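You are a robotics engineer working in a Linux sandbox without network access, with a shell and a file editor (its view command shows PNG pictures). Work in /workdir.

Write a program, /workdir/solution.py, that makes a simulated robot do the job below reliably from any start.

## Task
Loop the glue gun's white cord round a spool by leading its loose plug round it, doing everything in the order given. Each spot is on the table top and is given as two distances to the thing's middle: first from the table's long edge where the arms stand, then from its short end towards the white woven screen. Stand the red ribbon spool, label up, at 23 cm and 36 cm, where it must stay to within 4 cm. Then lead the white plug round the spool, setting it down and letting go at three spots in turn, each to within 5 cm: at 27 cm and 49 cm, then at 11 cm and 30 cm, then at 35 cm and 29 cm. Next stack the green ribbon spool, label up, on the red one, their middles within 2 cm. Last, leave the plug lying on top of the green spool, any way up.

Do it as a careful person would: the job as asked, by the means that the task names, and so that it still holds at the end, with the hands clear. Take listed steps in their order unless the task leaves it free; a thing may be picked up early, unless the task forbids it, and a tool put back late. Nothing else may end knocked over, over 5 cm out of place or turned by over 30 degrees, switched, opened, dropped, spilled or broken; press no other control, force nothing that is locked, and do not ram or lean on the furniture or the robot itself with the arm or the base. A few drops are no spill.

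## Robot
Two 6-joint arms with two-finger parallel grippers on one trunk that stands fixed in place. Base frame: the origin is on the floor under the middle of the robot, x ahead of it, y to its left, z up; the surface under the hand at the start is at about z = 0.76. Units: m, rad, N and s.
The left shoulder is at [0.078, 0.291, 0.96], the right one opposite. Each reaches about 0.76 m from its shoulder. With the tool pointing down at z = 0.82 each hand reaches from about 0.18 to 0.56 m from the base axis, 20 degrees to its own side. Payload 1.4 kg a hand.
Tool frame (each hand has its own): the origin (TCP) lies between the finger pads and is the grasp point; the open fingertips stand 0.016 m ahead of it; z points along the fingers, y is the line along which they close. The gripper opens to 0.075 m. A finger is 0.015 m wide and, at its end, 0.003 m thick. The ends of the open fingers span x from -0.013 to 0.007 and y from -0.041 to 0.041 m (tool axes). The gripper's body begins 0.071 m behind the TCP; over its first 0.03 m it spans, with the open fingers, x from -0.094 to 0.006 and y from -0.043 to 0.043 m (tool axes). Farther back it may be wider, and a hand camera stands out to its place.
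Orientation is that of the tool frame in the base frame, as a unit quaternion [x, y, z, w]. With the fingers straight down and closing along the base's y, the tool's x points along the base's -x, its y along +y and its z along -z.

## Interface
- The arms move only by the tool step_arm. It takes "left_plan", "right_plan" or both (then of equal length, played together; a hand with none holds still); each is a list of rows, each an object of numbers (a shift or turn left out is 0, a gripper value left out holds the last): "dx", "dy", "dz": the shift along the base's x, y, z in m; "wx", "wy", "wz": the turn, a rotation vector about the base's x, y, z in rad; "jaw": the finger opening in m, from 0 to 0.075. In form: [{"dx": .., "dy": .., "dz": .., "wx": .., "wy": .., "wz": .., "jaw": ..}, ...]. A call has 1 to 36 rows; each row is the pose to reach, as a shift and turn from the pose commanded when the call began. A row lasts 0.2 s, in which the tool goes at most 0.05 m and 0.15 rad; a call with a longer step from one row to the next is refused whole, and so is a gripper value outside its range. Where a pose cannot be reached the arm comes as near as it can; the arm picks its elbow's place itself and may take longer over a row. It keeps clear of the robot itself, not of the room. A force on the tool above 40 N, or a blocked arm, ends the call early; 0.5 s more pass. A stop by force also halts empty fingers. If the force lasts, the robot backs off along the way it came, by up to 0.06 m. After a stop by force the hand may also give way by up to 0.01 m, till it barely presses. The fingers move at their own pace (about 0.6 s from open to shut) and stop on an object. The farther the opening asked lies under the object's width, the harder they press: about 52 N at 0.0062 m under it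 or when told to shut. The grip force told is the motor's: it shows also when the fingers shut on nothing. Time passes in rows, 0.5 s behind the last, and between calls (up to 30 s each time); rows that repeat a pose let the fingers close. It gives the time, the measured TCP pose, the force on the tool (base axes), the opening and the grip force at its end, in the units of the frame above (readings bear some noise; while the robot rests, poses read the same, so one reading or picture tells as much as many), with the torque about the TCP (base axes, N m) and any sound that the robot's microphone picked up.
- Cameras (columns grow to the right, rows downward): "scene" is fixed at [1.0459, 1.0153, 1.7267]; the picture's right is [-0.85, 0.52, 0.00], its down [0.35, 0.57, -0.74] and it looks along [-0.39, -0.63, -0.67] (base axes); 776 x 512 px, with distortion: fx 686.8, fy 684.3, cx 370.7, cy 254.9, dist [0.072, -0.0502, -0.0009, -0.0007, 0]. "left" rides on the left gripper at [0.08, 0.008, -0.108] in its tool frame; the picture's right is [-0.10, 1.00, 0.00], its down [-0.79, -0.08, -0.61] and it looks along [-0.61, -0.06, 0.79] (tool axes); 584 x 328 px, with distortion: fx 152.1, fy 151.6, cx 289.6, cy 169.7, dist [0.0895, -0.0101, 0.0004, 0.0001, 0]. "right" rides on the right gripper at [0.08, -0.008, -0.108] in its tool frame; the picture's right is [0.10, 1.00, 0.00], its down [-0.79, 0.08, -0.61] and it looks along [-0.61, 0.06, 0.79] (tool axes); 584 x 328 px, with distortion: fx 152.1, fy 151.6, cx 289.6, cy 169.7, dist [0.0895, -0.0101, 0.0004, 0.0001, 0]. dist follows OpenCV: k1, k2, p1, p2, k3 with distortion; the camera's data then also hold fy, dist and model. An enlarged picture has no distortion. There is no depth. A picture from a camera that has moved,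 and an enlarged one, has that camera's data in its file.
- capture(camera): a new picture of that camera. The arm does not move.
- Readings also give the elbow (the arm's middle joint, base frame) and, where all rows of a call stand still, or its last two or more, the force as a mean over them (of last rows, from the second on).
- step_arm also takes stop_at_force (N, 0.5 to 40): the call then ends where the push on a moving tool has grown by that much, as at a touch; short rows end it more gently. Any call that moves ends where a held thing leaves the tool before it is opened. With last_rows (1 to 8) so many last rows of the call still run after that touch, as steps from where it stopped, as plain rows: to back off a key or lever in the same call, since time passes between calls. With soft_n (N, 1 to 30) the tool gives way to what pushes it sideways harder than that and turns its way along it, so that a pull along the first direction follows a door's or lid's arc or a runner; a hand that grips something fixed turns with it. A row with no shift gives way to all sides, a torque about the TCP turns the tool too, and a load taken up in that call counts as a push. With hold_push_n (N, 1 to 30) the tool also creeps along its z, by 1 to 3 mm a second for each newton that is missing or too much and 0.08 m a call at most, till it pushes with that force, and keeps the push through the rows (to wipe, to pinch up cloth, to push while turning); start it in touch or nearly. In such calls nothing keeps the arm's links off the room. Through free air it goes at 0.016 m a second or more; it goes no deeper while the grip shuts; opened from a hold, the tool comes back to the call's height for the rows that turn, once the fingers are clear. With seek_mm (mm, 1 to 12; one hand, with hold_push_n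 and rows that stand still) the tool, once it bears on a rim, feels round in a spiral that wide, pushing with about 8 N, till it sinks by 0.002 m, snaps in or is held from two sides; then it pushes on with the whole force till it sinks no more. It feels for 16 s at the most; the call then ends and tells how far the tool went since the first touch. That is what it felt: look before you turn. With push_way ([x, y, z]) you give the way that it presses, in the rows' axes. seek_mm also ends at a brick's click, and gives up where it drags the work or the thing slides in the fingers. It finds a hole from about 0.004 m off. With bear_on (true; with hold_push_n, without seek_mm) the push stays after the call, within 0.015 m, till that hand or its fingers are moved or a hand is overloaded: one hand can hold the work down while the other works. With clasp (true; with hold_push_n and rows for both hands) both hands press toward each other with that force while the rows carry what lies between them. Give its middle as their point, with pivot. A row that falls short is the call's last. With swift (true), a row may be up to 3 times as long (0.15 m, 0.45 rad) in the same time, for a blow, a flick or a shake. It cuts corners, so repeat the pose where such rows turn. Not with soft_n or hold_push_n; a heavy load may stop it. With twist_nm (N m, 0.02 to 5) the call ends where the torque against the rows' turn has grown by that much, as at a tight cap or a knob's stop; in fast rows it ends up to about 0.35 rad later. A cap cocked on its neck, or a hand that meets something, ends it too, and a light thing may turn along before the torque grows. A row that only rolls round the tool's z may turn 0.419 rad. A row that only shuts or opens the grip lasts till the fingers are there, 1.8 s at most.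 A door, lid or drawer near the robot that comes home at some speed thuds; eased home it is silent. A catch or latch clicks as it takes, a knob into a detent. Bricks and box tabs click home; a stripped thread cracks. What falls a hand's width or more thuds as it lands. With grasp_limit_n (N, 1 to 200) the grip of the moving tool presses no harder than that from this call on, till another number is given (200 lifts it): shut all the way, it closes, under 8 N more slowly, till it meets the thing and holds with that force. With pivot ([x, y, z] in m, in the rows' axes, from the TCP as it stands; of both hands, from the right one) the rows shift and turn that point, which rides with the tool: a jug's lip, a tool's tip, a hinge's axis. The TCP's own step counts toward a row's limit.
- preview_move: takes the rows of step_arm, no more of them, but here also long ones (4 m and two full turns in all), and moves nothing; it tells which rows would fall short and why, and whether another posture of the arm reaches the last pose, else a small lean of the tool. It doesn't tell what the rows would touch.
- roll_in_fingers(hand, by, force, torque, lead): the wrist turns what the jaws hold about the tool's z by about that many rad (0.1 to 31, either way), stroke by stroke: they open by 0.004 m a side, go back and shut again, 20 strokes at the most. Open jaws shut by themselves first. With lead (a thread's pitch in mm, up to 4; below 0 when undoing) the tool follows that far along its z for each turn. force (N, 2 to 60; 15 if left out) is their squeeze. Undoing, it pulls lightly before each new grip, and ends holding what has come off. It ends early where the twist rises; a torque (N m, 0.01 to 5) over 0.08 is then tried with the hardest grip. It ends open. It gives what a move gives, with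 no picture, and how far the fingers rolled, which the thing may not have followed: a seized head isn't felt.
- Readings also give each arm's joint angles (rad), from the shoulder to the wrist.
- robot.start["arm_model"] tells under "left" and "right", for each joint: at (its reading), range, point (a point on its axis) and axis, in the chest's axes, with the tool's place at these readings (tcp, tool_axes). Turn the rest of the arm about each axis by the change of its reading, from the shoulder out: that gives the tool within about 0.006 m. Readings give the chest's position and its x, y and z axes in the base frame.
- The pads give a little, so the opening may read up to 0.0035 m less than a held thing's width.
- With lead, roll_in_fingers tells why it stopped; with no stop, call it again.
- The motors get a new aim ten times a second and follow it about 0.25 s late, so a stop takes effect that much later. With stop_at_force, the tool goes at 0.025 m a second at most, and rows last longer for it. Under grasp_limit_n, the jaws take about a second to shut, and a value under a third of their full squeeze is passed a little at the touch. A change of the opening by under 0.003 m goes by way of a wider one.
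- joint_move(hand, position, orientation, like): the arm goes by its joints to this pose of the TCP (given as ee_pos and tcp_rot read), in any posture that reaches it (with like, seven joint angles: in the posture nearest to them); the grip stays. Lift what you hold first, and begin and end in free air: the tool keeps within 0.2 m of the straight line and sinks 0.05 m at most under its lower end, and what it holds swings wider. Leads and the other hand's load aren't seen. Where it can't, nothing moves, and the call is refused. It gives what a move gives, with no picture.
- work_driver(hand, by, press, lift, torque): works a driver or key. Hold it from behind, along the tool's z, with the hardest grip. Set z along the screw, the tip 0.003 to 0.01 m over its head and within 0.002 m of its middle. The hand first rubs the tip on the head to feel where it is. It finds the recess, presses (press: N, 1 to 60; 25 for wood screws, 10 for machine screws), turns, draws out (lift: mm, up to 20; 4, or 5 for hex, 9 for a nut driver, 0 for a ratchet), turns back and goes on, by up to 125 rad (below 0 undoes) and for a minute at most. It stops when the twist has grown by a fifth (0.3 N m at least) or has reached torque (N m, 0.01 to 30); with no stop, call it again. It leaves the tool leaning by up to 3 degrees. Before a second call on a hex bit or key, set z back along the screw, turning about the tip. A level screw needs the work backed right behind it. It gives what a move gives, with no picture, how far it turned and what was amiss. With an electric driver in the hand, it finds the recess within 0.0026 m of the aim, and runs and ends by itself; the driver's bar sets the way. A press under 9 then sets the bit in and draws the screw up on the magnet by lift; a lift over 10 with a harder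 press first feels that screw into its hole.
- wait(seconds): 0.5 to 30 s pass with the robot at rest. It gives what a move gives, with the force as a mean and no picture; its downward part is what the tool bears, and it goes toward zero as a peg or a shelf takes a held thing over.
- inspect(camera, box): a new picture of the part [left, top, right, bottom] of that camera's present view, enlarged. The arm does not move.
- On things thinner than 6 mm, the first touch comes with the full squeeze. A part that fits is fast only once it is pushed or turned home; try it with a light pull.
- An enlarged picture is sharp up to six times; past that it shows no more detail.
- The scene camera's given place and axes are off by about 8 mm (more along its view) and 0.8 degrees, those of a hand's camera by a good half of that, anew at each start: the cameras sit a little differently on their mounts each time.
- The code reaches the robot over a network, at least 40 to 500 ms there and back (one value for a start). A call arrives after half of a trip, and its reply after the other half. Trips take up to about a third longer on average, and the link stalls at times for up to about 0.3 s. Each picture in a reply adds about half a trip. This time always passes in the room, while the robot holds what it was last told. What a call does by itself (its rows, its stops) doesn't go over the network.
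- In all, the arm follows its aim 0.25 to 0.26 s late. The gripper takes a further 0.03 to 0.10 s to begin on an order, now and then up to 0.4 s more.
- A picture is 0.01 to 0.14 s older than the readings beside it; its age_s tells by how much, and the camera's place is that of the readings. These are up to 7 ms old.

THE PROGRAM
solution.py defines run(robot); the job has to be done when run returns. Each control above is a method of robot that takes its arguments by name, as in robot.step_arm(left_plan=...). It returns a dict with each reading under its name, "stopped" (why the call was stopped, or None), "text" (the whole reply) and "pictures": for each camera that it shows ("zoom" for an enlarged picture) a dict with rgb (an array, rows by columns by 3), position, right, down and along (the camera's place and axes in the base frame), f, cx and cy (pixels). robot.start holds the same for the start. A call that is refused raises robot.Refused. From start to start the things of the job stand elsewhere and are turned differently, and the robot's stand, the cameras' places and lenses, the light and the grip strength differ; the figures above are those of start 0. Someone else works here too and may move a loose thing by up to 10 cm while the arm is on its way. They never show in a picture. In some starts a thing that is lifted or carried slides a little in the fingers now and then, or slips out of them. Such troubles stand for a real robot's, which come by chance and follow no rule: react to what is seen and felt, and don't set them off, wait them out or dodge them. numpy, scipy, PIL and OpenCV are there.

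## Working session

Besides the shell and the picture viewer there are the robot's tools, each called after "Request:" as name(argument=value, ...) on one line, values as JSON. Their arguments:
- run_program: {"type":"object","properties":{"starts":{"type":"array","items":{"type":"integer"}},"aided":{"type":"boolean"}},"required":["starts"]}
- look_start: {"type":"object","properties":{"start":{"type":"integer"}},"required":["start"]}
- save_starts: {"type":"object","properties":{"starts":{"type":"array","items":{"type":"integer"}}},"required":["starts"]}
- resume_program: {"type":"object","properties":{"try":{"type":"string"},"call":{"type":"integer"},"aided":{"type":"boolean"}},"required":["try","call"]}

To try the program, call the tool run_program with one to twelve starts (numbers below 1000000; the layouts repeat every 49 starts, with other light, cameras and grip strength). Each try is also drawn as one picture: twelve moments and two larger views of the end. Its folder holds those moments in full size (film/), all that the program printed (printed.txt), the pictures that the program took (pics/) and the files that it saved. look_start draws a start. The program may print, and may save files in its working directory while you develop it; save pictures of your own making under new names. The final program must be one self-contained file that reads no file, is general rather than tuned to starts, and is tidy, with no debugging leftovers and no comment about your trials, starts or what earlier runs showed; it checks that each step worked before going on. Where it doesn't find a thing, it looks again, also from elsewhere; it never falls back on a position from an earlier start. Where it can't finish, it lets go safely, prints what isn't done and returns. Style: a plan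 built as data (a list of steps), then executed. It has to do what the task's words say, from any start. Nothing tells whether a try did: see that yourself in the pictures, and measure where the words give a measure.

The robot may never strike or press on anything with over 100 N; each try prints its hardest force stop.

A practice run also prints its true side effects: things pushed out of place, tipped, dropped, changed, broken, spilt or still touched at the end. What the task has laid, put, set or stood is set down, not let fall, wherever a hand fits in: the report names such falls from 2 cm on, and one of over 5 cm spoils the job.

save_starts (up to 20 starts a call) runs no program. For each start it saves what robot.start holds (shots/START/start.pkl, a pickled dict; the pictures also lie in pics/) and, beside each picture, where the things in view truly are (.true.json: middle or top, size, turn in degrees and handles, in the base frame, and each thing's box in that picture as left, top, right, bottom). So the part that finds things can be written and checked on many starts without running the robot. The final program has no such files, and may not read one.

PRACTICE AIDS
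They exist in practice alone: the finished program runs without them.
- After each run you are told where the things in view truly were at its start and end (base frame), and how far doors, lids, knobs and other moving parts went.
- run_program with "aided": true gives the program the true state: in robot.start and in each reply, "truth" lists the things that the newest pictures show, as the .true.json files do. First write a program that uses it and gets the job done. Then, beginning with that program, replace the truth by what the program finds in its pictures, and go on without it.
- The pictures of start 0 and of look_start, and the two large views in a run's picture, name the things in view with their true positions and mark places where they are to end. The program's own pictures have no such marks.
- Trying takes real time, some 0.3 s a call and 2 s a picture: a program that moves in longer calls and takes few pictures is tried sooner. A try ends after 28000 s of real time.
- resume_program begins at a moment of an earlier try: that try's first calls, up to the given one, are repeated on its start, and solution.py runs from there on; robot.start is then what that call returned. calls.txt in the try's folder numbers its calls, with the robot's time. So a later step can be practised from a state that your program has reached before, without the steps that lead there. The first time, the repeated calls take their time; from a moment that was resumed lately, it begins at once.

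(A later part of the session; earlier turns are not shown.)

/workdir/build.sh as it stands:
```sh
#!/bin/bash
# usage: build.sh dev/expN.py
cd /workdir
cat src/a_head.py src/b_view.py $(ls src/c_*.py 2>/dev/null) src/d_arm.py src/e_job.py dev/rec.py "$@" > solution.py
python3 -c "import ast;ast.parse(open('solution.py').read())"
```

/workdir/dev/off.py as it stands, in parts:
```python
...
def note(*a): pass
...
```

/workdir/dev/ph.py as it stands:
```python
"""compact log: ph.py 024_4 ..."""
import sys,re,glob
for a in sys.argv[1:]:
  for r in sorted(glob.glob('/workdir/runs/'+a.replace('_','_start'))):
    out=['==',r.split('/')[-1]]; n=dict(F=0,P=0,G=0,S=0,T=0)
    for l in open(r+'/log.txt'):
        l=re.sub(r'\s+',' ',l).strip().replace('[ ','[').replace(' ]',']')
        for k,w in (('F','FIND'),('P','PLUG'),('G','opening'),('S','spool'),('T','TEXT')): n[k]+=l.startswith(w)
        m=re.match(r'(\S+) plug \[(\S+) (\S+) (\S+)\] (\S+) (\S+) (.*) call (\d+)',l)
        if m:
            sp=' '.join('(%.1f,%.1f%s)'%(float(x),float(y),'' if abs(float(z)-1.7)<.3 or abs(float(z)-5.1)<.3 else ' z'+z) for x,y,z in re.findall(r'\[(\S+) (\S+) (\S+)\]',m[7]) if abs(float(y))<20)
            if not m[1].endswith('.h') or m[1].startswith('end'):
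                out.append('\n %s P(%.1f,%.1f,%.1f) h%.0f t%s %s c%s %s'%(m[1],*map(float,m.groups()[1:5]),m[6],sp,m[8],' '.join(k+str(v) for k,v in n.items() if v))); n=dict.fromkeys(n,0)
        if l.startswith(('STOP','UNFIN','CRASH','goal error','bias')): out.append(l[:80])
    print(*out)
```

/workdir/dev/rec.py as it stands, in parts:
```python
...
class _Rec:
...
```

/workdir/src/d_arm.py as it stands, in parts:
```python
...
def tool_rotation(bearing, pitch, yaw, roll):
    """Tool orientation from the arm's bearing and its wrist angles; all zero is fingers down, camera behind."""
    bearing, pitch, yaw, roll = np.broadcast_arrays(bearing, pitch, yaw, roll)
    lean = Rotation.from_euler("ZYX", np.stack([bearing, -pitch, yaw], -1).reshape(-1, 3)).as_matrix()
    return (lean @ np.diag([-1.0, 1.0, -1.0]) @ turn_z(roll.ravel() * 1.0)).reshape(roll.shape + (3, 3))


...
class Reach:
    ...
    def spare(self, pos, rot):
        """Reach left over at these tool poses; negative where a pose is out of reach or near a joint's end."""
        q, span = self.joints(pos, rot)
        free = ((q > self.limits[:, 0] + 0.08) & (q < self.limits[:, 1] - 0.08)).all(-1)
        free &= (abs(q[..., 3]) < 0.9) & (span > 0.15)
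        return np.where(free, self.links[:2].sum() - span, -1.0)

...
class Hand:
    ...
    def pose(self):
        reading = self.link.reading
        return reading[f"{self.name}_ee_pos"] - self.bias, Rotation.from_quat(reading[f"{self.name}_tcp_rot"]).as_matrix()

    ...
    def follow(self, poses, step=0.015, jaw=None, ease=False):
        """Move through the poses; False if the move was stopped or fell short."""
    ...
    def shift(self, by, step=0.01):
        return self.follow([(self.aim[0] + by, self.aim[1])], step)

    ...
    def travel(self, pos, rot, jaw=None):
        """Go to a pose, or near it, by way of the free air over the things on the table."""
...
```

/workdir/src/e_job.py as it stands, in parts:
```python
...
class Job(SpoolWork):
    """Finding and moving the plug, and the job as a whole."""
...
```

Request:
run_program(starts=[66,17,115,72,51,65], aided=true)

```text
start 66: the program ran to its end; ended at 559 s after 294 calls; force stops 0; side effects: none; picture: runs/027_start66/film.png
truly, at the start (base frame, m): ribbon spool middle [0.541, -0.031, 0.777], turned -70.0 degrees; craft table far end top [0.6, 0.23, 0.76], turned 0.0 degrees; glue gun plug middle [0.725, -0.005, 0.78], turned -110.0 degrees; craft table top [0.71, -0.5, 0.76], turned 0.0 degrees; ribbon spool middle [0.439, -0.094, 0.777], turned -90.0 degrees; small wooden block middle [0.3, -0.33, 0.765], turned 0.0 degrees; small wooden block middle [0.38, -0.33, 0.765], turned 0.0 degrees; small wooden block middle [0.46, -0.33, 0.765], turned 0.0 degrees; craft adhesive tube middle [0.57, -0.23, 0.771], turned 90.0 degrees; adhesive tube cap middle [0.632, -0.23, 0.779], turned 90.0 degrees; small wooden block middle [0.5, -0.41, 0.765], turned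 0.0 degrees; candle holder middle [0.368, -0.506, 0.822], turned 0.0 degrees; wooden plaque middle [0.6, -0.33, 0.767], turned 0.0 degrees; round glass plate middle [0.37, -0.51, 0.762], turned 0.0 degrees
truly, at the end (base frame, m): ribbon spool middle [0.472, 0.089, 0.777], turned -57.0 degrees; craft table far end top [0.6, 0.23, 0.76], turned 0.0 degrees; glue gun plug middle [0.508, -0.048, 0.776], turned 4.0 degrees; craft table top [0.71, -0.5, 0.76], turned 0.0 degrees; ribbon spool middle [0.482, 0.373, 0.777], turned -54.0 degrees; craft adhesive tube middle [0.57, -0.23, 0.771], turned 90.0 degrees; adhesive tube cap middle [0.632, -0.23, 0.779], turned 90.0 degrees; wooden slat middle [0.774, -0.129, 0.773], turned 88.0 degrees; wooden plaque middle [0.6, -0.33, 0.767], turned 0.0 degrees; small wooden block middle [0.46, -0.33, 0.765], turned 0.0 degrees; glue gun stand middle [0.852, 0.013, 0.778], turned to -0.0 degrees (shut 0.0, open 120.0); hot glue gun middle [0.871, 0.081, 0.792], turned 74.0 degrees; glue gun trigger middle [0.873, 0.086, 0.812], turned to -0.0 degrees (shut 0.0, open 20.0); small wooden block middle [0.38, -0.33, 0.765], turned 0.0 degrees; loaded glue stick middle [0.883, 0.12, 0.918], slid to 0.0 (shut 0.0, open 0.134); small wooden block middle [0.5, -0.41, 0.765], turned 0.0 degrees
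truly, parts that move: front screen wing turns from 0 (shut) to 80 (open) degrees: 0 at the start, 0 to 0 on the way, 0 at the end; glue gun stand turns from 0 (shut) to 120 (open) degrees: -0 at the start, -0 to -0 on the way, -0 at the end; glue gun trigger turns from 0 (shut) to 20 (open) degrees: -0 at the start, -0 to -0 on the way, -0 at the end; loaded glue stick slides from 0 (shut) to 134 (open) mm: 0 at the start, 0 to 0 on the way, 0 at the end

start 17: the program ran to its end; ended at 369 s after 250 calls; force stops 1, the hardest at 40 N; side effects: none; picture: runs/027_start17/film.png
truly, at the start (base frame, m): ribbon spool middle [0.541, -0.031, 0.777], turned -70.0 degrees; craft table far end top [0.6, 0.23, 0.76], turned 0.0 degrees; glue gun plug middle [0.725, -0.005, 0.78], turned -110.0 degrees; craft table top [0.71, -0.5, 0.76], turned 0.0 degrees; ribbon spool middle [0.439, -0.094, 0.777], turned -90.0 degrees; small wooden block middle [0.3, -0.33, 0.765], turned 0.0 degrees; small wooden block middle [0.38, -0.33, 0.765], turned 0.0 degrees; small wooden block middle [0.46, -0.33, 0.765], turned 0.0 degrees; craft adhesive tube middle [0.57, -0.23, 0.771], turned 90.0 degrees; adhesive tube cap middle [0.632, -0.23, 0.779], turned 90.0 degrees; small wooden block middle [0.5, -0.41, 0.765], turned 0.0 degrees; wooden plaque middle [0.6, -0.33, 0.767], turned 0.0 degrees; candle holder middle [0.368, -0.506, 0.822], turned 0.0 degrees
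truly, at the end (base frame, m): ribbon spool middle [0.471, 0.095, 0.777], turned -55.0 degrees; craft table far end top [0.6, 0.23, 0.76], turned 0.0 degrees; glue gun plug middle [0.523, -0.023, 0.78], turned -91.0 degrees; craft table top [0.71, -0.5, 0.76], turned 0.0 degrees; ribbon spool middle [0.488, 0.381, 0.777], turned -40.0 degrees; craft adhesive tube middle [0.57, -0.23, 0.771], turned 90.0 degrees; adhesive tube cap middle [0.632, -0.23, 0.779], turned 90.0 degrees; wooden slat middle [0.773, -0.13, 0.773], turned 89.0 degrees; glue gun stand middle [0.852, 0.013, 0.778], turned to -0.0 degrees (shut 0.0, open 120.0); wooden plaque middle [0.6, -0.33, 0.767], turned 0.0 degrees; small wooden block middle [0.46, -0.33, 0.765], turned 0.0 degrees; hot glue gun middle [0.871, 0.081, 0.792], turned 74.0 degrees; glue gun trigger middle [0.873, 0.086, 0.812], turned to -0.0 degrees (shut 0.0, open 20.0); small wooden block middle [0.38, -0.33, 0.765], turned 0.0 degrees; loaded glue stick middle [0.883, 0.12, 0.918], slid to 0.0 (shut 0.0, open 0.134); small wooden block middle [0.5, -0.41, 0.765], turned 0.0 degrees
truly, parts that move: front screen wing turns from 0 (shut) to 80 (open) degrees: 0 at the start, 0 to 0 on the way, 0 at the end; glue gun stand turns from 0 (shut) to 120 (open) degrees: -0 at the start, -0 to -0 on the way, -0 at the end; glue gun trigger turns from 0 (shut) to 20 (open) degrees: -0 at the start, -0 to -0 on the way, -0 at the end; loaded glue stick slides from 0 (shut) to 134 (open) mm: 0 at the start, 0 to 0 on the way, 0 at the end; glue gun switch slides from 0 (shut) to 9 (open) mm: 9 at the start, 9 to 9 on the way, 9 at the end

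start 115: the program ran to its end; ended at 344 s after 227 calls; force stops 0; side effects: none; picture: runs/027_start115/film.png
truly, at the start (base frame, m): ribbon spool middle [0.541, -0.031, 0.777], turned -70.0 degrees; craft table far end top [0.6, 0.23, 0.76], turned 0.0 degrees; glue gun plug middle [0.725, -0.005, 0.78], turned -110.0 degrees; craft table top [0.71, -0.5, 0.76], turned 0.0 degrees; ribbon spool middle [0.439, -0.094, 0.777], turned -90.0 degrees; small wooden block middle [0.3, -0.33, 0.765], turned 0.0 degrees; small wooden block middle [0.38, -0.33, 0.765], turned 0.0 degrees; small wooden block middle [0.46, -0.33, 0.765], turned 0.0 degrees; craft adhesive tube middle [0.57, -0.23, 0.771], turned 90.0 degrees; adhesive tube cap middle [0.632, -0.23, 0.779], turned 90.0 degrees; small wooden block middle [0.5, -0.41, 0.765], turned 0.0 degrees; candle holder middle [0.368, -0.506, 0.822], turned 0.0 degrees; wooden plaque middle [0.6, -0.33, 0.767], turned 0.0 degrees
truly, at the end (base frame, m): ribbon spool middle [0.47, 0.09, 0.777], turned -56.0 degrees; craft table far end top [0.6, 0.23, 0.76], turned 0.0 degrees; glue gun plug middle [0.507, -0.027, 0.775], turned -40.0 degrees; craft table top [0.71, -0.5, 0.76], turned 0.0 degrees; ribbon spool middle [0.489, 0.378, 0.777], turned -27.0 degrees; craft adhesive tube middle [0.57, -0.23, 0.771], turned 90.0 degrees; adhesive tube cap middle [0.632, -0.23, 0.779], turned 90.0 degrees; wooden slat middle [0.773, -0.13, 0.773], turned 90.0 degrees; glue gun stand middle [0.852, 0.013, 0.778], turned to -0.0 degrees (shut 0.0, open 120.0); wooden plaque middle [0.6, -0.33, 0.767], turned 0.0 degrees; small wooden block middle [0.46, -0.33, 0.765], turned 0.0 degrees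; hot glue gun middle [0.871, 0.081, 0.792], turned 74.0 degrees; glue gun trigger middle [0.873, 0.086, 0.812], turned to -0.0 degrees (shut 0.0, open 20.0); small wooden block middle [0.38, -0.33, 0.765], turned 0.0 degrees; loaded glue stick middle [0.883, 0.12, 0.918], slid to 0.0 (shut 0.0, open 0.134); glue gun cord middle [0.892, 0.051, 0.707]
truly, parts that move: front screen wing turns from 0 (shut) to 80 (open) degrees: 0 at the start, 0 to 0 on the way, 0 at the end; glue gun stand turns from 0 (shut) to 120 (open) degrees: -0 at the start, -0 to -0 on the way, -0 at the end; glue gun trigger turns from 0 (shut) to 20 (open) degrees: -0 at the start, -0 to -0 on the way, -0 at the end; loaded glue stick slides from 0 (shut) to 134 (open) mm: 0 at the start, 0 to 0 on the way, 0 at the end; glue gun switch slides from 0 (shut) to 9 (open) mm: 9 at the start, 9 to 9 on the way, 9 at the end

start 72: the program ran to its end; ended at 287 s after 174 calls; force stops 0; side effects: none; picture: runs/027_start72/film.png
truly, at the start (base frame, m): ribbon spool middle [0.57, -0.011, 0.777], turned 100.0 degrees; craft table far end top [0.6, 0.28, 0.76], turned 0.0 degrees; glue gun plug middle [0.71, 0.029, 0.78], turned -123.0 degrees; craft table top [0.71, -0.45, 0.76], turned 0.0 degrees; ribbon spool middle [0.371, -0.102, 0.777], turned 173.0 degrees; small wooden block middle [0.3, -0.28, 0.765], turned 0.0 degrees; small wooden block middle [0.38, -0.28, 0.765], turned 0.0 degrees; small wooden block middle [0.46, -0.28, 0.765], turned 0.0 degrees; craft adhesive tube middle [0.57, -0.18, 0.771], turned 90.0 degrees; adhesive tube cap middle [0.632, -0.18, 0.779], turned 90.0 degrees; small wooden block middle [0.5, -0.36, 0.765], turned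 0.0 degrees; wooden plaque middle [0.6, -0.28, 0.767], turned 0.0 degrees; candle holder middle [0.368, -0.456, 0.822], turned 0.0 degrees; round glass plate middle [0.37, -0.46, 0.762], turned 0.0 degrees
truly, at the end (base frame, m): ribbon spool middle [0.452, 0.133, 0.777], turned 89.0 degrees; craft table far end top [0.6, 0.28, 0.76], turned 0.0 degrees; glue gun plug middle [0.514, -0.014, 0.78], turned -97.0 degrees; craft table top [0.71, -0.45, 0.76], turned 0.0 degrees; ribbon spool middle [0.486, 0.414, 0.777], turned -117.0 degrees; craft adhesive tube middle [0.57, -0.18, 0.771], turned 90.0 degrees; adhesive tube cap middle [0.632, -0.18, 0.779], turned 90.0 degrees; candle holder middle [0.368, -0.456, 0.822], turned 0.0 degrees; wooden slat middle [0.773, -0.08, 0.773], turned 90.0 degrees; wooden plaque middle [0.6, -0.28, 0.767], turned 0.0 degrees; small wooden block middle [0.46, -0.28, 0.765], turned 0.0 degrees; round glass plate middle [0.37, -0.46, 0.762], turned 0.0 degrees; small wooden block middle [0.3, -0.28, 0.765], turned 0.0 degrees; small wooden block middle [0.38, -0.28, 0.765], turned 0.0 degrees; small wooden block middle [0.5, -0.36, 0.765], turned 0.0 degrees; glue gun stand middle [0.852, 0.063, 0.778], turned to -0.0 degrees (shut 0.0, open 120.0)
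truly, parts that move: loaded glue stick slides from 0 (shut) to 134 (open) mm: 0 at the start, 0 to 0 on the way, 0 at the end; glue gun stand turns from 0 (shut) to 120 (open) degrees: -0 at the start, -0 to -0 on the way, -0 at the end; glue gun trigger turns from 0 (shut) to 20 (open) degrees: -0 at the start, -0 to -0 on the way, -0 at the end

start 51: the program ran to its end; ended at 283 s after 170 calls; force stops 0; side effects: none; picture: runs/027_start51/film.png
truly, at the start (base frame, m): ribbon spool middle [0.496, -0.04, 0.777], turned -137.0 degrees; craft table far end top [0.6, 0.23, 0.76], turned 0.0 degrees; glue gun plug middle [0.708, -0.009, 0.78], turned -27.0 degrees; craft table top [0.71, -0.5, 0.76], turned 0.0 degrees; ribbon spool middle [0.321, -0.125, 0.777], turned -177.0 degrees; small wooden block middle [0.3, -0.33, 0.765], turned 0.0 degrees; small wooden block middle [0.38, -0.33, 0.765], turned 0.0 degrees; small wooden block middle [0.46, -0.33, 0.765], turned 0.0 degrees; craft adhesive tube middle [0.57, -0.23, 0.771], turned 90.0 degrees; adhesive tube cap middle [0.632, -0.23, 0.779], turned 90.0 degrees; small wooden block middle [0.5, -0.41, 0.765], turned 0.0 degrees; wooden plaque middle [0.6, -0.33, 0.767], turned 0.0 degrees; candle holder middle [0.368, -0.506, 0.822], turned 0.0 degrees; round glass plate middle [0.37, -0.51, 0.762], turned 0.0 degrees
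truly, at the end (base frame, m): ribbon spool middle [0.477, 0.093, 0.777], turned -113.0 degrees; craft table far end top [0.6, 0.23, 0.76], turned 0.0 degrees; glue gun plug middle [0.515, -0.042, 0.779], turned -28.0 degrees; craft table top [0.71, -0.5, 0.76], turned 0.0 degrees; ribbon spool middle [0.498, 0.37, 0.777], turned -119.0 degrees; craft adhesive tube middle [0.57, -0.23, 0.771], turned 90.0 degrees; adhesive tube cap middle [0.632, -0.23, 0.779], turned 90.0 degrees; wooden slat middle [0.773, -0.13, 0.773], turned 90.0 degrees; wooden plaque middle [0.6, -0.33, 0.767], turned 0.0 degrees; small wooden block middle [0.46, -0.33, 0.765], turned 0.0 degrees; glue gun stand middle [0.852, 0.013, 0.778], turned to -0.0 degrees (shut 0.0, open 120.0); hot glue gun middle [0.871, 0.081, 0.792], turned 74.0 degrees; small wooden block middle [0.38, -0.33, 0.765], turned 0.0 degrees; glue gun trigger middle [0.873, 0.086, 0.812], turned to -0.0 degrees (shut 0.0, open 20.0); loaded glue stick middle [0.883, 0.12, 0.918], slid to 0.0 (shut 0.0, open 0.134); small wooden block middle [0.3, -0.33, 0.765], turned 0.0 degrees
truly, parts that move: front screen wing turns from 0 (shut) to 80 (open) degrees: 0 at the start, 0 to 0 on the way, 0 at the end; glue gun stand turns from 0 (shut) to 120 (open) degrees: -0 at the start, -0 to -0 on the way, -0 at the end; glue gun trigger turns from 0 (shut) to 20 (open) degrees: -0 at the start, -0 to -0 on the way, -0 at the end; loaded glue stick slides from 0 (shut) to 134 (open) mm: 0 at the start, 0 to 0 on the way, 0 at the end; glue gun switch slides from 0 (shut) to 9 (open) mm: 9 at the start, 9 to 9 on the way, 9 at the end

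start 65: the program ran to its end; ended at 318 s after 193 calls; force stops 0; side effects: none; picture: runs/027_start65/film.png
truly, at the start (base frame, m): ribbon spool middle [0.564, 0.009, 0.777], turned -67.0 degrees; craft table far end top [0.6, 0.28, 0.76], turned 0.0 degrees; glue gun plug middle [0.715, 0.026, 0.78], turned 167.0 degrees; craft table top [0.71, -0.45, 0.76], turned 0.0 degrees; ribbon spool middle [0.336, -0.073, 0.777], turned 7.0 degrees; small wooden block middle [0.3, -0.28, 0.765], turned 0.0 degrees; small wooden block middle [0.38, -0.28, 0.765], turned 0.0 degrees; small wooden block middle [0.46, -0.28, 0.765], turned 0.0 degrees; craft adhesive tube middle [0.57, -0.18, 0.771], turned 90.0 degrees; adhesive tube cap middle [0.632, -0.18, 0.779], turned 90.0 degrees; small wooden block middle [0.5, -0.36, 0.765], turned 0.0 degrees; candle holder middle [0.368, -0.456, 0.822], turned 0.0 degrees; wooden plaque middle [0.6, -0.28, 0.767], turned 0.0 degrees; round glass plate middle [0.37, -0.46, 0.762], turned 0.0 degrees
truly, at the end (base frame, m): ribbon spool middle [0.479, 0.147, 0.777], turned -56.0 degrees; craft table far end top [0.6, 0.28, 0.76], turned 0.0 degrees; glue gun plug middle [0.504, 0.009, 0.779], turned 175.0 degrees; craft table top [0.71, -0.45, 0.76], turned 0.0 degrees; ribbon spool middle [0.489, 0.42, 0.777], turned 76.0 degrees; craft adhesive tube middle [0.57, -0.18, 0.771], turned 90.0 degrees; adhesive tube cap middle [0.632, -0.18, 0.779], turned 90.0 degrees; wooden slat middle [0.773, -0.08, 0.773], turned 90.0 degrees; small wooden block middle [0.46, -0.28, 0.765], turned 0.0 degrees; wooden plaque middle [0.6, -0.28, 0.767], turned 0.0 degrees; glue gun stand middle [0.852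, 0.063, 0.778], turned to -0.0 degrees (shut 0.0, open 120.0); hot glue gun middle [0.871, 0.131, 0.792], turned 74.0 degrees; glue gun cord middle [0.863, 0.045, 0.726]; small wooden block middle [0.3, -0.28, 0.765], turned 0.0 degrees; loaded glue stick middle [0.883, 0.17, 0.918], slid to 0.0 (shut 0.0, open 0.134); small wooden block middle [0.5, -0.36, 0.765], turned 0.0 degrees
truly, parts that move: loaded glue stick slides from 0 (shut) to 134 (open) mm: 0 at the start, 0 to 0 on the way, 0 at the end; glue gun stand turns from 0 (shut) to 120 (open) degrees: -0 at the start, -0 to -0 on the way, -0 at the end; glue gun trigger turns from 0 (shut) to 20 (open) degrees: -0 at the start, -0 to -0 on the way, -0 at the end; glue gun switch slides from 0 (shut) to 9 (open) mm: 9 at the start, 9 to 9 on the way, 9 at the end
```

```bash
cd /workdir && python3 dev/ph.py '027_*'; for s in 66 17 115; do echo == $s; awk '/STEP lead the plug to the first/,0' runs/027_start$s/log.txt | grep -v -e FIND -e heights -e 'miss \[' -e HELD -e 'INHAND [do]' | cut -c1-150 | sed 's/  */ /g'; done
```

```text
== 027_start115 goal error [-0.2 0.2 0.] bias [0.0008 0.005 0.] [-0.0008 -0.005 0.] 
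 red P(24.5,-9.5,2.0) h-20 t3 (-1.0,-0.0) c110 F1 P1 G3 S13 
 s1 P(2.7,-11.7,1.5) h50 t90 (-1.0,-0.0) c227 F3 P3 G2 T4
== 027_start17 goal error [-0.2 0.5 0.] bias [0.0011 0.007 0.] [-0.0011 -0.007 0.] 
 red P(24.5,-9.5,2.0) h-20 t3 (-0.9,0.5) c126 F1 P1 G3 S15 STOP step_arm stopped in row 2 (right hand): the force on the tool passed its li 
 s1 P(4.3,-11.3,2.0) h-1 t7 (-0.9,0.5) c250 F3 P3 G2 T1
== 027_start51 goal error [-0.2 0.1 0.] bias [0.0007 0.0004 0.] [-0.0007 -0.0004 0.] 
 red P(22.8,-9.9,2.0) h63 t0 (-0.3,0.3) c119 F1 P1 G3 S16 
 s1 P(3.5,-13.2,1.9) h62 t22 (-0.3,0.3) c170 F2 P2 G1
== 027_start65 goal error [-0.4 1. 0.] bias [0.0032 -0.0053 0.] [-0.0032 0.0053 0.] 
 red P(23.5,-11.4,2.0) h-103 t0 (-0.1,0.7) c138 F2 P2 G4 S18 
 s1 P(2.4,-13.1,1.9) h-95 t19 (-0.1,0.7) c193 F3 P3 G1
== 027_start66 goal error [-0.5 -0.1 0.] bias [-0.0036 0.0057 0.] [0.0036 -0.0057 0.] 
 red P(24.5,-9.5,2.0) h-20 t3 (-0.8,-0.1) c121 F2 P2 G3 S18 
 s1 P(2.8,-13.8,1.6) h94 t90 (-0.8,-0.1) c294 F12 P12 G3 T6
== 027_start72 goal error [-0.3 -0.2 0.] bias [-0.001 -0.0061 0.] [0.001 0.0061 0.] 
 red P(23.0,-11.1,2.0) h-33 t0 (-0.2,-1.1) c118 F2 P2 G3 S15 
 s1 P(3.4,-15.4,2.0) h-7 t10 (-2.8,-0.7) c174 F2 P2 G1
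== 66
STEP lead the plug to the first spot call 121
 PLUG 0.42 [25.1 -9.7 1.3] -16/-2/-11 el45 | [24.5 -9.5 2. ] -20.0 3 i 34 call 127
 plan left 3.6953 [-63. 11. -29. -0.]
 plan right 3.3316 [-57. 6. 34. 9.]
 TRACK 0.28 [25.2 -9.3 0.9] -17/-0/-8 el17 | [24.5 -9.5 2. ] -20.0 3 i 35 call 130
 down 0.0023 -0.0005 -0.0107 [ 2.5 -1.1 1.6 -0.9 -0.5]
 TRACK 0.08 [26.3 -9. 1.3] -22/-7/-6 el4 | [24.5 -9.5 2. ] -20.0 3 i 36 call 139
 opening 0.0 [-0.0012 -0.0002 -0.005 ] level 0.0073
 PLUG 0.44 [26.7 -9. 3. ] -24/-6/1 el42 | [26.3 -8.3 2. ] -24.0 5 i 38 call 152
 plan left 10.542 [-34. -0. -0. -0.]
 plan right 6.3477 [-57. 17. 46. 17.]
 PLUG 0.49 [26. -8.9 3. ] -18/-4/3 el38 | [26.3 -8.3 2. ] -24.0 5 i 40 call 160
 plan right 5.0318 [-57. -0. 46. 9.]
 TRACK 0.10 [27. -8.6 0.8] -23/-3/-9 el22 | [26.3 -8.3 2. ] -24.0 5 i 41 call 163
 PLUG 0.45 [26.7 -9.1 2.9] -23/-6/0 el42 | [26.3 -8.3 2. ] -24.0 5 i 43 call 171
 plan left 10.5429 [-34. -0. -0. -0.]
 plan right 6.3726 [-57. 17. 46. 17.]
 PLUG 0.50 [26. -8.9 3. ] -19/-4/-6 el37 | [26.3 -8.3 2. ] -24.0 5 i 45 call 179
 plan right 5.0268 [-57. 6. 46. 9.]
 TRACK 0.10 [26.6 -8.5 1.1] -22/3/-4 el20 | [26.3 -8.3 2. ] -24.0 5 i 46 call 182
 down 0.0052 0.0004 -0.0105 [ 5.3 -1.4 0.1 -0.4 0.4]
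 TRACK 0.11 [26.5 -7.5 1.7] -23/16/-4 el6 | [26.3 -8.3 2. ] -24.0 5 i 47 call 191
 opening 0.0 [-0.0002 -0.0001 -0.0016] level 0.0102
 PLUG 0.45 [26.8 -9. 3. ] -23/-6/1 el42 | [26.3 -8.3 2. ] -24.0 5 i 49 call 204
 plan left 10.5429 [-34. -0. -0. -0.]
 plan right 7.0716 [-57. 17. 46. 17.]
 PLUG 0.49 [26. -9. 3.] -19/-4/-6 el37 | [26.3 -8.3 2. ] -24.0 5 i 51 call 212
 plan right 5.6839 [-57. -0. 46. 9.]
 TRACK 0.10 [26.6 -8.6 1. ] -23/-6/-7 el22 | [26.3 -8.3 2. ] -24.0 5 i 52 call 215
 PLUG 0.44 [26.8 -9. 3. ] -23/-7/-1 el42 | [26.3 -8.3 2. ] -24.0 5 i 54 call 223
 plan left 10.5432 [-34. -0. -0. -0.]
 plan right 7.063 [-57. 17. 46. 17.]
 PLUG 0.48 [25.9 -8.9 3. ] -18/-4/-5 el37 | [26.3 -8.3 2. ] -24.0 5 i 56 call 231
 plan right 5.6903 [-57. -0. 46. 9.]
 TRACK 0.10 [26.9 -8.7 0.9] -25/-2/-9 el22 | [26.3 -8.3 2. ] -24.0 5 i 57 call 234
 down -0.025 0.0027 -0.0129 [-12. -14.1 -0.8 0.3 0.2 -0.1 2. 0.9 3.5 2.3 2. 2.7]
 TRACK 0.28 [28.1 -7.2 1.1] -25/-3/-6 el0 | [26.3 -8.3 2. ] -24.0 5 i 58 call 251
 TEXT right hand oached as far as the arm can: row 1 (row 1: the arm is stretched; short by 0.004 m and 0.0 rad)
 TEXT right hand oached as far as the arm can: row 1 (row 1: the arm is stretched; short by 0.006 m and 0.0 rad)
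 TEXT right hand ched as far as the arm can: row 1 (row 1: the arm is stretched; short by 0.006 m and 0.017 rad)
 TEXT right hand ched as far as the arm can: row 1 (row 1: the arm is stretched; short by 0.006 m and 0.017 rad)
 opening 0.0363 [-0.0036 -0.0133 0.0285] level -0.02
 INHAND grip [ 1.7 -2.2 0.7] -25.0 5 0.0363 i 59
 TEXT right hand ached as far as the arm can: row 6 (row 6: the arm is stretched; short by 0.015 m and 0.14 rad)
 WAY 0 r [ 18.9 -11.8 -2. ] off [8.3 4.7 7.6] 11 0.0363
 WAY 1 r [ 8. -13.5 8.3] off [-0.7 -0.6 -2.7] 3 0.0361
 WAY 2 r [ -3.7 -15.1 6.3] off [ 0. 0. -0.7] 1 0.0361
 WAY 3 r [ 2.6 -13.2 6.6] off [-0.2 -0.9 -2. ] 2 0.0361
 down -0.0015 0.0004 -0.0277 [10.1 23.3 4. 4.3 2.9 0.4]
s1.h plug [ 2.2 -14.1 2.2] -37.0 43 [-0.8 -0.1 1.7] [ 0.2 28.3 1.7] call 273 t 502.5
 TEXT right hand n: row 5 (row 5: the arm can't take that pose from this posture; short by 0.002 m and 0.14 rad)
 PLUG none i 64
 PLUG none i 66
 PLUG 0.53 [ 2.1 -13.9 1.6] 10/-4/-94 el70 | [ 2.8 -13.8 1.6] 94.0 90 i 68 call 293
s1 plug [ 2.8 -13.8 1.6] 94.0 90 [-0.8 -0.1 1.7] [ 0.2 28.3 1.7] call 294 t 554.6
RESULT done
== 17
STEP lead the plug to the first spot call 126
 PLUG 0.47 [25.6 -9.5 1.3] -16/-2/-11 el45 | [24.5 -9.5 2. ] -20.0 3 i 31 call 132
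 plan left 5.8676 [-69. 23. -40. -9.]
 plan right 3.3229 [-57. 6. 34. 9.]
 TRACK 0.34 [25.4 -9.1 1. ] -20/1/-4 el17 | [24.5 -9.5 2. ] -20.0 3 i 32 call 135
 down -0.0198 0.0002 -0.0157 [10.2 5.7 2.5 0.3 5.9 4.4 6.3 3. 4.4 2.8 0.2 0.2]
 TRACK 0.16 [26.8 -8.7 1.4] -20/1/-5 el-5 | [24.5 -9.5 2. ] -20.0 3 i 33 call 151
 STOP step_arm stopped in row 2 (right hand): the force on the tool passed its limit at 40 N (the readings are from after the stop); the commanded p
 TEXT right hand ched as far as the arm can: row 2 (row 2: the arm is stretched; short by 0.008 m and 0.035 rad)
 opening 0.0304 [-0.0025 -0.001 -0.0032] level -0.0148
 INHAND grip [-0.8 0.3 0.5] -14.0 37 0.0304 i 34
 WAY 0 r [ 18.8 -12.9 1.4] off [7.3 4.3 4.2] 6 0.0301
 WAY 1 r [ 9.7 -12.7 7.9] off [-2. -0.7 -2.3] 8 0.0301
 WAY 2 r [ -2.7 -14.9 4.1] off [-0.6 0.4 1.5] 5 0.0294
 WAY 3 r [ 2.3 -13.5 2.9] off [ 0.4 -0. 1.7] 3 0.0294
 down -0.004 0.0007 -0.0096 [ 0.7 -29.7 0.1 0.1 0.4 0.5 0.3 0.8 0.5 0.3 0.6 0.4 0.7]
s1.h plug [ 5.6 -13.9 2.1] -27.0 17 [-0.9 0.5 1.7] [ 0.8 29.1 1.7] call 179 t 263.1
 PLUG 0.70 [ 8.5 -14.4 3. ] -0/2/-5 el59 | [ 8.5 -14.1 2. ] -4.0 2 i 39 call 188
 plan left 0.32 [-46. -0. -0. -0.]
 plan right 0.2 [-29. -0. -0. -0.]
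 TRACK 0.42 [ 9.1 -14. 1.7] -2/1/-8 el39 | [ 8.5 -14.1 2. ] -4.0 2 i 40 call 191
 down -0.0105 0.0003 -0.0082 [ 13.4 -23.9 3. 4.5 2.9 4.2 4.2 3.9 0.1 0.1 0.2 0.1 0.2 0.1 0.1 0.3]
 TRACK 0.41 [ 9.3 -13.9 2.3] 1/-4/-4 el23 | [ 8.5 -14.1 2. ] -4.0 2 i 41 call 210
 opening 0.0294 [-0.0006 -0.0016 -0.009 ] level -0.0055
 INHAND grip [-0.1 -0.2 -0.9] -5.0 2 0.0294 i 42
 WAY 0 r [ 8.1 -14.4 2. ] off [0.8 0.6 2.7] 4 0.0294
 WAY 1 r [ 0.4 -11.9 1.5] off [0.4 0.5 3.2] 4 0.0294
 WAY 2 r [ 1.4 -12.4 1.9] off [1.1 0.3 2.8] 4 0.0294
 down -0.0179 0.0003 0.0021 [ 1.7 -38.5 -0.4 -0.4 1.4 2. 4.4 3.7 5.4 1.7 0.2 0.2 0.4 0.5 0.2 0.3]
s1.h plug [ 3.6 -11.4 2.1] -5.0 7 [-0.9 0.5 1.7] [ 0.8 29.1 1.7] call 240 t 343.3
 PLUG 0.76 [ 4.6 -11.7 3. ] 2/-7/-5 el64 | [ 4.3 -11.3 2. ] -1.0 7 i 47 call 249
s1 plug [ 4.3 -11.3 2. ] -1.0 7 [-0.9 0.5 1.7] [ 0.8 29.1 1.7] call 250 t 364.8
RESULT done
== 115
STEP lead the plug to the first spot call 110
 PLUG 0.39 [25.6 -9.8 1. ] -15/-4/-8 el44 | [24.5 -9.5 2. ] -20.0 3 i 29 call 116
 plan left 6.3379 [-69. 17. -34. -0.]
 plan right 3.3706 [-57. 6. 34. 9.]
 TRACK 0.26 [26. -9.4 0.9] -18/0/-5 el15 | [24.5 -9.5 2. ] -20.0 3 i 30 call 119
 down -0.0241 0.0043 -0.0097 [-13.1 -19.3 5.3 -0.1 0.8 0.4 -3.1 1. -0.3 1. 1.7 4.3]
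 TRACK 0.20 [28. -8.4 1.3] -19/2/-5 el-5 | [24.5 -9.5 2. ] -20.0 3 i 31 call 135
 TEXT right hand oached as far as the arm can: row 1 (row 1: the arm is stretched; short by 0.005 m and 0.0 rad)
 TEXT right hand ched as far as the arm can: row 1 (row 1: the arm is stretched; short by 0.007 m and 0.017 rad)
 TEXT right hand ched as far as the arm can: row 1 (row 1: the arm is stretched; short by 0.008 m and 0.017 rad)
 TEXT right hand ched as far as the arm can: row 1 (row 1: the arm is stretched; short by 0.009 m and 0.035 rad)
 opening 0.0365 [ 0.0063 -0.0005 0.0658] level -0.0191
 INHAND grip [ 4.6 -4.5 -0.1] -14.0 3 0.0365 i 32
 WAY 0 r [ 19.5 -12.5 3.8] off [7.4 4.3 1.8] 3 0.036
 WAY 1 r [ 8.5 -13.8 6.6] off [-0.9 0. -1. ] 4 0.036
 WAY 2 r [ -3.9 -14.8 4.2] off [0.5 0.1 1.4] 3 0.036
 WAY 3 r [ 1.8 -13.8 3.7] off [0.9 0.1 0.9] 3 0.036
 down -0.0005 0.0003 -0.0115 [ 13.2 -14.8 -0.9 -0.2 5.1 3.6 4. 1.1 0.4 0.1 0.2 0.3]
s1.h plug [ 3.6 -13.9 2.3] -27.0 27 [-1. -0. 1.7] [ 0.9 28.8 1.7] call 163 t 243.3
 PLUG 0.54 [ 7.3 -14.1 1.6] 13/4/-79 el63 | [ 7.3 -14.5 1.5] 11.0 84 i 37 call 172
 plan left 0.36 [-52. -0. -0. -0.]
 plan right 0.16 [-23. -0. -0. -0.]
 TRACK 0.46 [ 6.9 -13.9 0.6] 14/-6/-88 el49 | [ 7.3 -14.5 1.5] 11.0 84 i 38 call 175
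 down -0.0093 0.0001 -0.0085 [ 9.1 -5.1 3.2 3.5 2.1 3. 4.9 1.4 0.2 0.1]
 TRACK 0.14 [ 8.3 -13.2 0.6] 12/-5/-87 el30 | [ 7.3 -14.5 1.5] 11.0 84 i 39 call 188
 opening 0.0398 [-0.0024 -0.0003 -0.0056] level -0.0043
 INHAND grip [ 0.1 0. -0.1] 15.0 86 0.0398 i 40
 WAY 0 r [ 7.2 -14.8 3.8] off [0.4 0.4 0.7] 2 0.0398
 WAY 1 r [ 0.3 -12.2 2.9] off [0.4 0.4 1.6] 3 0.0398
 WAY 2 r [ 1.8 -12.5 4.1] off [0.6 0. 0.4] 2 0.0398
 down -0.0141 0.0 -0.0112 [ 11.7 -11. -0.2 2. 2.8 4.2 2.9 4.4 4.9 3. 1.4 0.1 0.3 0. ]
s1.h plug [ 2.8 -12.1 1.5] -2.0 86 [-1. -0. 1.7] [ 0.9 28.8 1.7] call 217 t 318.6
 PLUG 0.55 [ 2.6 -11.5 1.6] 14/-2/-92 el66 | [ 2.7 -11.7 1.5] 50.0 90 i 45 call 226
s1 plug [ 2.7 -11.7 1.5] 50.0 90 [-1. -0. 1.7] [ 0.9 28.8 1.7] call 227 t 339.4
RESULT done
```

```bash
cd /workdir && ls runs/027_start115; sed -n 130,150p runs/027_start115/calls.txt | cut -c1-400; grep -h -i "far as the arm" runs/*/log.txt | awk '{print length($0)": "$0}' | sort -n | tail -3; grep -rh "commanded" runs/*/log.txt | cut -c1-400 | sort | uniq -c | sort -rn | head
```

```text
calls.txt
data.pkl
film
film.png
log.txt
pics
printed.txt
solution.py
130 207.1 s step_arm
131 208.4 s step_arm
132 209.4 s step_arm
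133 210.5 s step_arm
134 211.6 s step_arm
135 211.7 s inspect
136 213.0 s step_arm
137 213.9 s step_arm
138 214.7 s step_arm
139 215.6 s step_arm
140 218.2 s step_arm
141 218.4 s inspect
142 220.4 s step_arm
143 222.4 s step_arm
144 224.7 s step_arm
145 226.7 s step_arm
146 228.4 s step_arm
147 229.4 s step_arm
148 230.5 s step_arm
149 230.6 s inspect
150 231.7 s step_arm
114:    TEXT right hand oached as far as the arm can: row 2 (row 2: the arm is stretched; short by 0.006 m and 0.0 rad)
114:    TEXT right hand oached as far as the arm can: row 2 (row 2: the arm is stretched; short by 0.007 m and 0.0 rad)
114:    TEXT right hand oached as far as the arm can: row 2 (row 2: the arm is stretched; short by 0.007 m and 0.0 rad)
      1    STOP step_arm stopped in row 8 (right hand): the held thing left the tool; the commanded pose is now the measured one
      1    STOP step_arm stopped in row 6 (right hand): the force on the tool passed its limit at 40 N (the readings are from after the stop); the commanded pose is now the measured one
      1    STOP step_arm stopped in row 5 (right hand): the held thing left the tool; the commanded pose is now the measured one
      1    STOP step_arm stopped in row 4 (left hand): the held thing left the tool; the commanded pose is now the measured one
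      1    STOP step_arm stopped in row 2 (right hand): the force on the tool passed its limit at 45 N (the readings are from after the stop); the commanded pose is now the measured one
      1    STOP step_arm stopped in row 2 (right hand): the force on the tool passed its limit at 40 N (the readings are from after the stop); the commanded pose is now the measured one
      1    STOP step_arm stopped in row 2 (left hand): the held thing left the tool; the commanded pose is now the measured one
      1    STOP step_arm stopped in row 11 (right hand): the force on the tool passed its limit at 40 N (the readings are from after the stop); the commanded pose is now the measured one
      1    STOP step_arm stopped in row 10 (left hand): the held thing left the tool; the commanded pose is now the measured one
      1    STOP step_arm stopped in row 1 (right hand): the force on the tool passed its limit at 40 N (the readings are from after the stop); the commanded pose is now the measured one
```

```bash
cd /workdir && cat > dev/exp6.py <<'E'

def run(robot):
    robot=_Rec(robot); j=Job(robot); h=j.hands[1]
    def show(tag): 
        r=j.link.reading; note(tag,'pose',h.pose()[0],'aim',h.aim[0],'spare',h.reach.spare(*h.pose()),r['right_joint angles'] if 'right_joint angles' in r else [k for k in r])
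    def raw(*rows):
        j.link.reading=robot.step_arm(right_plan=list(rows)); return j.link.reading['text']
    rot=tool_rotation(0.0,np.radians(60),0,0); p=np.array([0.74,-0.3,0.95])
    h.travel(p,rot); show('A')
    note(raw(*[dict(dx=x) for x in (0.02,0.04,0.06,0.08,0.08)])); show('out')
    note(raw(dict(dx=0),dict(dx=0))[:300]); show('hold')
    note(raw(*[dict(dx=-x) for x in (0.02,0.04,0.06,0.08,0.08)])[:300]); show('back')
    h.aim=h.pose(); 
    h.follow([(p,rot)]); show('A again')
    for k in range(10):
        h.shift(np.array([0.004,0,0])); show('creep')
    for k in range(10):
        h.shift(np.array([-0.004,0,0])); show('creep back')
E
./build.sh dev/exp6.py
```

```text
(no output)
```

Request:
run_program(starts=[115], aided=true)

```text
start 115: the program ran to its end; ended at 31 s after 26 calls; force stops 0; side effects: none; picture: runs/028_start115/film.png
truly, at the start (base frame, m): ribbon spool middle [0.541, -0.031, 0.777], turned -70.0 degrees; craft table far end top [0.6, 0.23, 0.76], turned 0.0 degrees; glue gun plug middle [0.725, -0.005, 0.78], turned -110.0 degrees; craft table top [0.71, -0.5, 0.76], turned 0.0 degrees; ribbon spool middle [0.439, -0.094, 0.777], turned -90.0 degrees; small wooden block middle [0.3, -0.33, 0.765], turned 0.0 degrees; small wooden block middle [0.38, -0.33, 0.765], turned 0.0 degrees; small wooden block middle [0.46, -0.33, 0.765], turned 0.0 degrees; craft adhesive tube middle [0.57, -0.23, 0.771], turned 90.0 degrees; adhesive tube cap middle [0.632, -0.23, 0.779], turned 90.0 degrees; small wooden block middle [0.5, -0.41, 0.765], turned 0.0 degrees; candle holder middle [0.368, -0.506, 0.822], turned 0.0 degrees; wooden plaque middle [0.6, -0.33, 0.767], turned 0.0 degrees
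truly, at the end (base frame, m): ribbon spool middle [0.541, -0.031, 0.777], turned -70.0 degrees; craft table far end top [0.6, 0.23, 0.76], turned 0.0 degrees; glue gun plug middle [0.725, -0.005, 0.78], turned -110.0 degrees; craft table top [0.71, -0.5, 0.76], turned 0.0 degrees; ribbon spool middle [0.439, -0.094, 0.777], turned -90.0 degrees; sanding block middle [0.748, -0.385, 0.775], turned 64.0 degrees; adhesive tube cap middle [0.632, -0.23, 0.779], turned 90.0 degrees; wooden plaque middle [0.6, -0.33, 0.767], turned 0.0 degrees; craft adhesive tube middle [0.57, -0.23, 0.771], turned 90.0 degrees; lid middle [0.745, -0.52, 0.832], turned -90.0 degrees; wooden slat middle [0.773, -0.13, 0.773], turned 90.0 degrees; chalk paint jar middle [0.745, -0.52, 0.798], turned -90.0 degrees; square base board middle [0.595, -0.47, 0.766], turned 0.0 degrees; small wooden block middle [0.5, -0.41, 0.765], turned 0.0 degrees; small wooden block middle [0.46, -0.33, 0.765], turned 0.0 degrees; paint brush middle [0.612, -0.6, 0.767], turned -17.0 degrees
truly, parts that move: glue gun stand turns from 0 (shut) to 120 (open) degrees: -0 at the start, -0 to -0 on the way, -0 at the end
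```

```bash
cd /workdir && cut -c1-900 runs/028_start115/log.txt
```

```text
A pose [ 0.7397 -0.2959  0.9535] aim [ 0.74 -0.3   0.95] spare 0.01991246515086509 [0.005, 0.99, 0.0, 0.799, 0.3, 1.569, 0.009]
   TEXT right hand roached as far as the arm can: row 2 (row 2: the arm is stretched; short by 0.02 m and 0.0 rad)
time_s: 5.8
left_ee_pos: [0.3143, 0.109, 0.958]
left_tcp_rot: [0.002, 1.0, -0.003, -0.001]
left_ft_force: [-0.1, -0.3, 0.3]
left_moment: [-0.03, -0.01, -0.03]
left_opening: 0.075
left_grasp_force: 0.1
left_joint angles: [0.567, 0.316, 0.0, 1.546, 1.279, 1.566, 0.564]
left_elbow: [0.1462, 0.2447, 1.2111]
right_ee_pos: [0.7572, -0.2965, 0.931]
right_tcp_rot: [0.002, 0.875, 0.004, 0.483]
right_ft_force: [7.1, 0.6, -3.1]
right_moment: [0.04, 0.13, 0.02]
right_opening: 0.075
right_grasp_force: 0.0
right_joint angles: [0.003, 1.258, 0.0, 0.332, 0.543, 1.567, 0.009]
right_elbow: [0.3311, -0.2989, 1.0409]
right hand out of reach, approached as far as the arm can: row 2 (row 2: the arm is stretched; short by 0.02 m and 0.0 rad)
right joints allow a turn about the tool's z of: [2.094, -2.094]
chest position: [0.0, -0.0001, 0.9602]
chest axes: [[1.0, 0.0, 0.0], [0.0, 1.0, 0.0], [0.0, 0.0, 1.0]]
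out pose [ 0.7572 -0.2965  0.931 ] aim [ 0.74 -0.3   0.95] spare 0.0006409643686327016 [0.003, 1.258, 0.0, 0.332, 0.543, 1.567, 0.009]
time_s: 6.8
left_ee_pos: [0.3142, 0.1089, 0.958]
left_tcp_rot: [0.002, 1.0, -0.003, -0.001]
left_ft_force: [-0.7, -0.4, 0.6]
left_mean force: [-0.18, 0.11, -0.08]
left_moment: [0.0, 0.0, -0.02]
left_opening: 0.075
left_grasp_force: 0.0
left_joint angles: [0.567, 0.316, 0.0, 1.546, 1.279, 1.566, 0.56
hold pose [ 0.7574 -0.2968  0.9302] aim [ 0.74 -0.3   0.95] spare 0.00045990214363011983 [0.003, 1.265, 0.0, 0.321, 0.546, 1.569, 0.009]
time_s: 8.5
left_ee_pos: [0.3142, 0.1089, 0.958]
left_tcp_rot: [0.002, 1.0, -0.003, -0.001]
left_ft_force: [0.3, 1.2, -0.4]
left_moment: [-0.01, 0.02, 0.01]
left_opening: 0.075
left_grasp_force: 0.2
left_joint angles: [0.567, 0.316, 0.0, 1.546, 1.279, 1.566, 0.564]
left_elbow: [0.1462, 0.2447, 1.211
back pose [ 0.6786 -0.2967  0.9572] aim [ 0.74 -0.3   0.95] spare 0.08101733425080271 [0.003, 0.665, 0.0, 1.375, 0.026, 1.569, 0.009]
A again pose [ 0.7435 -0.3013  0.9556] aim [ 0.74 -0.3   0.95] spare 0.014373884922566638 [-0.002, 1.028, 0.0, 0.712, 0.358, 1.569, -0.003]
creep pose [ 0.7451 -0.3014  0.9483] aim [ 0.744 -0.3    0.95 ] spare 0.01169049850073045 [-0.002, 1.059, 0.0, 0.668, 0.382, 1.571, -0.003]
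creep pose [ 0.7495 -0.3011  0.9502] aim [ 0.748 -0.3    0.95 ] spare 0.007856317006709967 [-0.002, 1.098, 0.0, 0.59, 0.421, 1.571, -0.003]
creep pose [ 0.7529 -0.3011  0.9434] aim [ 0.752 -0.3    0.95 ] spare 0.004155114546838035 [-0.002, 1.162, 0.0, 0.482, 0.476, 1.571, -0.003]
creep pose [ 0.754  -0.3016  0.9312] aim [ 0.756 -0.3    0.95 ] spare 0.0006816081840516075 [-0.002, 1.253, 0.0, 0.33, 0.564, 1.571, -0.003]
   TEXT right hand oached as far as the arm can: row 1 (row 1: the arm is stretched; short by 0.004 m and 0.0 rad)
creep pose [ 0.7555 -0.3015  0.9302] aim [ 0.7555 -0.3015  0.9302] spare 0.0004377765943796019 [-0.002, 1.251, 0.0, 0.346, 0.545, 1.571, -0.003]
   TEXT right hand oached as far as the arm can: row 1 (row 1: the arm is stretched; short by 0.004 m and 0.0 rad)
creep pose [ 0.757  -0.3017  0.9348] aim [ 0.757  -0.3017  0.9348] spare 0.0005455298801085862 [-0.002, 1.255, 0.0, 0.325, 0.55, 1.571, -0.003]
   TEXT right hand oached as far as the arm can: row 1 (row 1: the arm is stretched; short by 0.004 m and 0.0 rad)
creep pose [ 0.757  -0.3015  0.9355] aim [ 0.757  -0.3015  0.9355] spare 0.000356460054753871 [-0.002, 1.25, 0.0, 0.333, 0.545, 1.571, -0.003]
creep pose [ 0.7623 -0.3016  0.9521] aim [ 0.761  -0.3015  0.9355] spare 0.00021418098175207678 [-0.002, 1.26, 0.0, 0.281, 0.543, 1.571, -0.003]
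   TEXT right hand oached as far as the arm can: row 1 (row 1: the arm is stretched; short by 0.006 m and 0.0 rad)
creep pose [ 0.7611 -0.3014  0.9498] aim [ 0.7611 -0.3014  0.9498] spare 0.00020161608124535935 [-0.002, 1.255, 0.0, 0.295, 0.543, 1.571, -0.003]
   TEXT right hand oached as far as the arm can: row 1 (row 1: the arm is stretched; short by 0.003 m and 0.0 rad)
creep pose [ 0.7622 -0.3016  0.9529] aim [ 0.7622 -0.3016  0.9529] spare 8.05619756084619e-05 [-0.002, 1.255, 0.0, 0.286, 0.541, 1.571, -0.003]
creep back pose [ 0.7525 -0.3017  0.919 ] aim [ 0.7582 -0.3016  0.9529] spare 0.0034323963331396312 [-0.002, 1.21, 0.0, 0.463, 0.485, 1.571, -0.003]
creep back pose [ 0.751  -0.3016  0.9334] aim [ 0.7542 -0.3016  0.9529] spare 0.007826280140684094 [-0.002, 1.126, 0.0, 0.592, 0.407, 1.571, -0.003]
creep back pose [ 0.7471 -0.3016  0.9291] aim [ 0.7502 -0.3016  0.9529] spare 0.012170304549258937 [-0.002, 1.093, 0.0, 0.672, 0.363, 1.571, -0.003]
creep back pose [ 0.7453 -0.3014  0.9296] aim [ 0.7462 -0.3016  0.9529] spare 0.0137739118539284 [-0.002, 1.077, 0.0, 0.702, 0.347, 1.571, -0.003]
creep back pose [ 0.7405 -0.3014  0.9296] aim [ 0.7422 -0.3016  0.9529] spare 0.017837012912510497 [-0.002, 1.04, 0.0, 0.766, 0.323, 1.571, -0.003]
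creep back pose [ 0.7357 -0.3012  0.9311] aim [ 0.7382 -0.3016  0.9529] spare 0.02204935026811511 [-0.002, 1.007, 0.0, 0.826, 0.298, 1.571, -0.003]
creep back pose [ 0.7316 -0.3015  0.9312] aim [ 0.7342 -0.3016  0.9529] spare 0.02559820561391335 [-0.002, 0.981, 0.0, 0.874, 0.276, 1.571, -0.003]
creep back pose [ 0.7274 -0.3011  0.9297] aim [ 0.7302 -0.3016  0.9529] spare 0.029685475051591137 [-0.002, 0.956, 0.0, 0.925, 0.251, 1.571, -0.003]
creep back pose [ 0.7237 -0.3015  0.9304] aim [ 0.7262 -0.3016  0.9529] spare 0.03340835235655909 [-0.002, 0.934, 0.0, 0.963, 0.234, 1.571, -0.003]
creep back pose [ 0.719  -0.3016  0.9305] aim [ 0.7222 -0.3016  0.9529] spare 0.037890087737799505 [-0.002, 0.909, 0.0, 1.009, 0.215, 1.571, -0.003]
```

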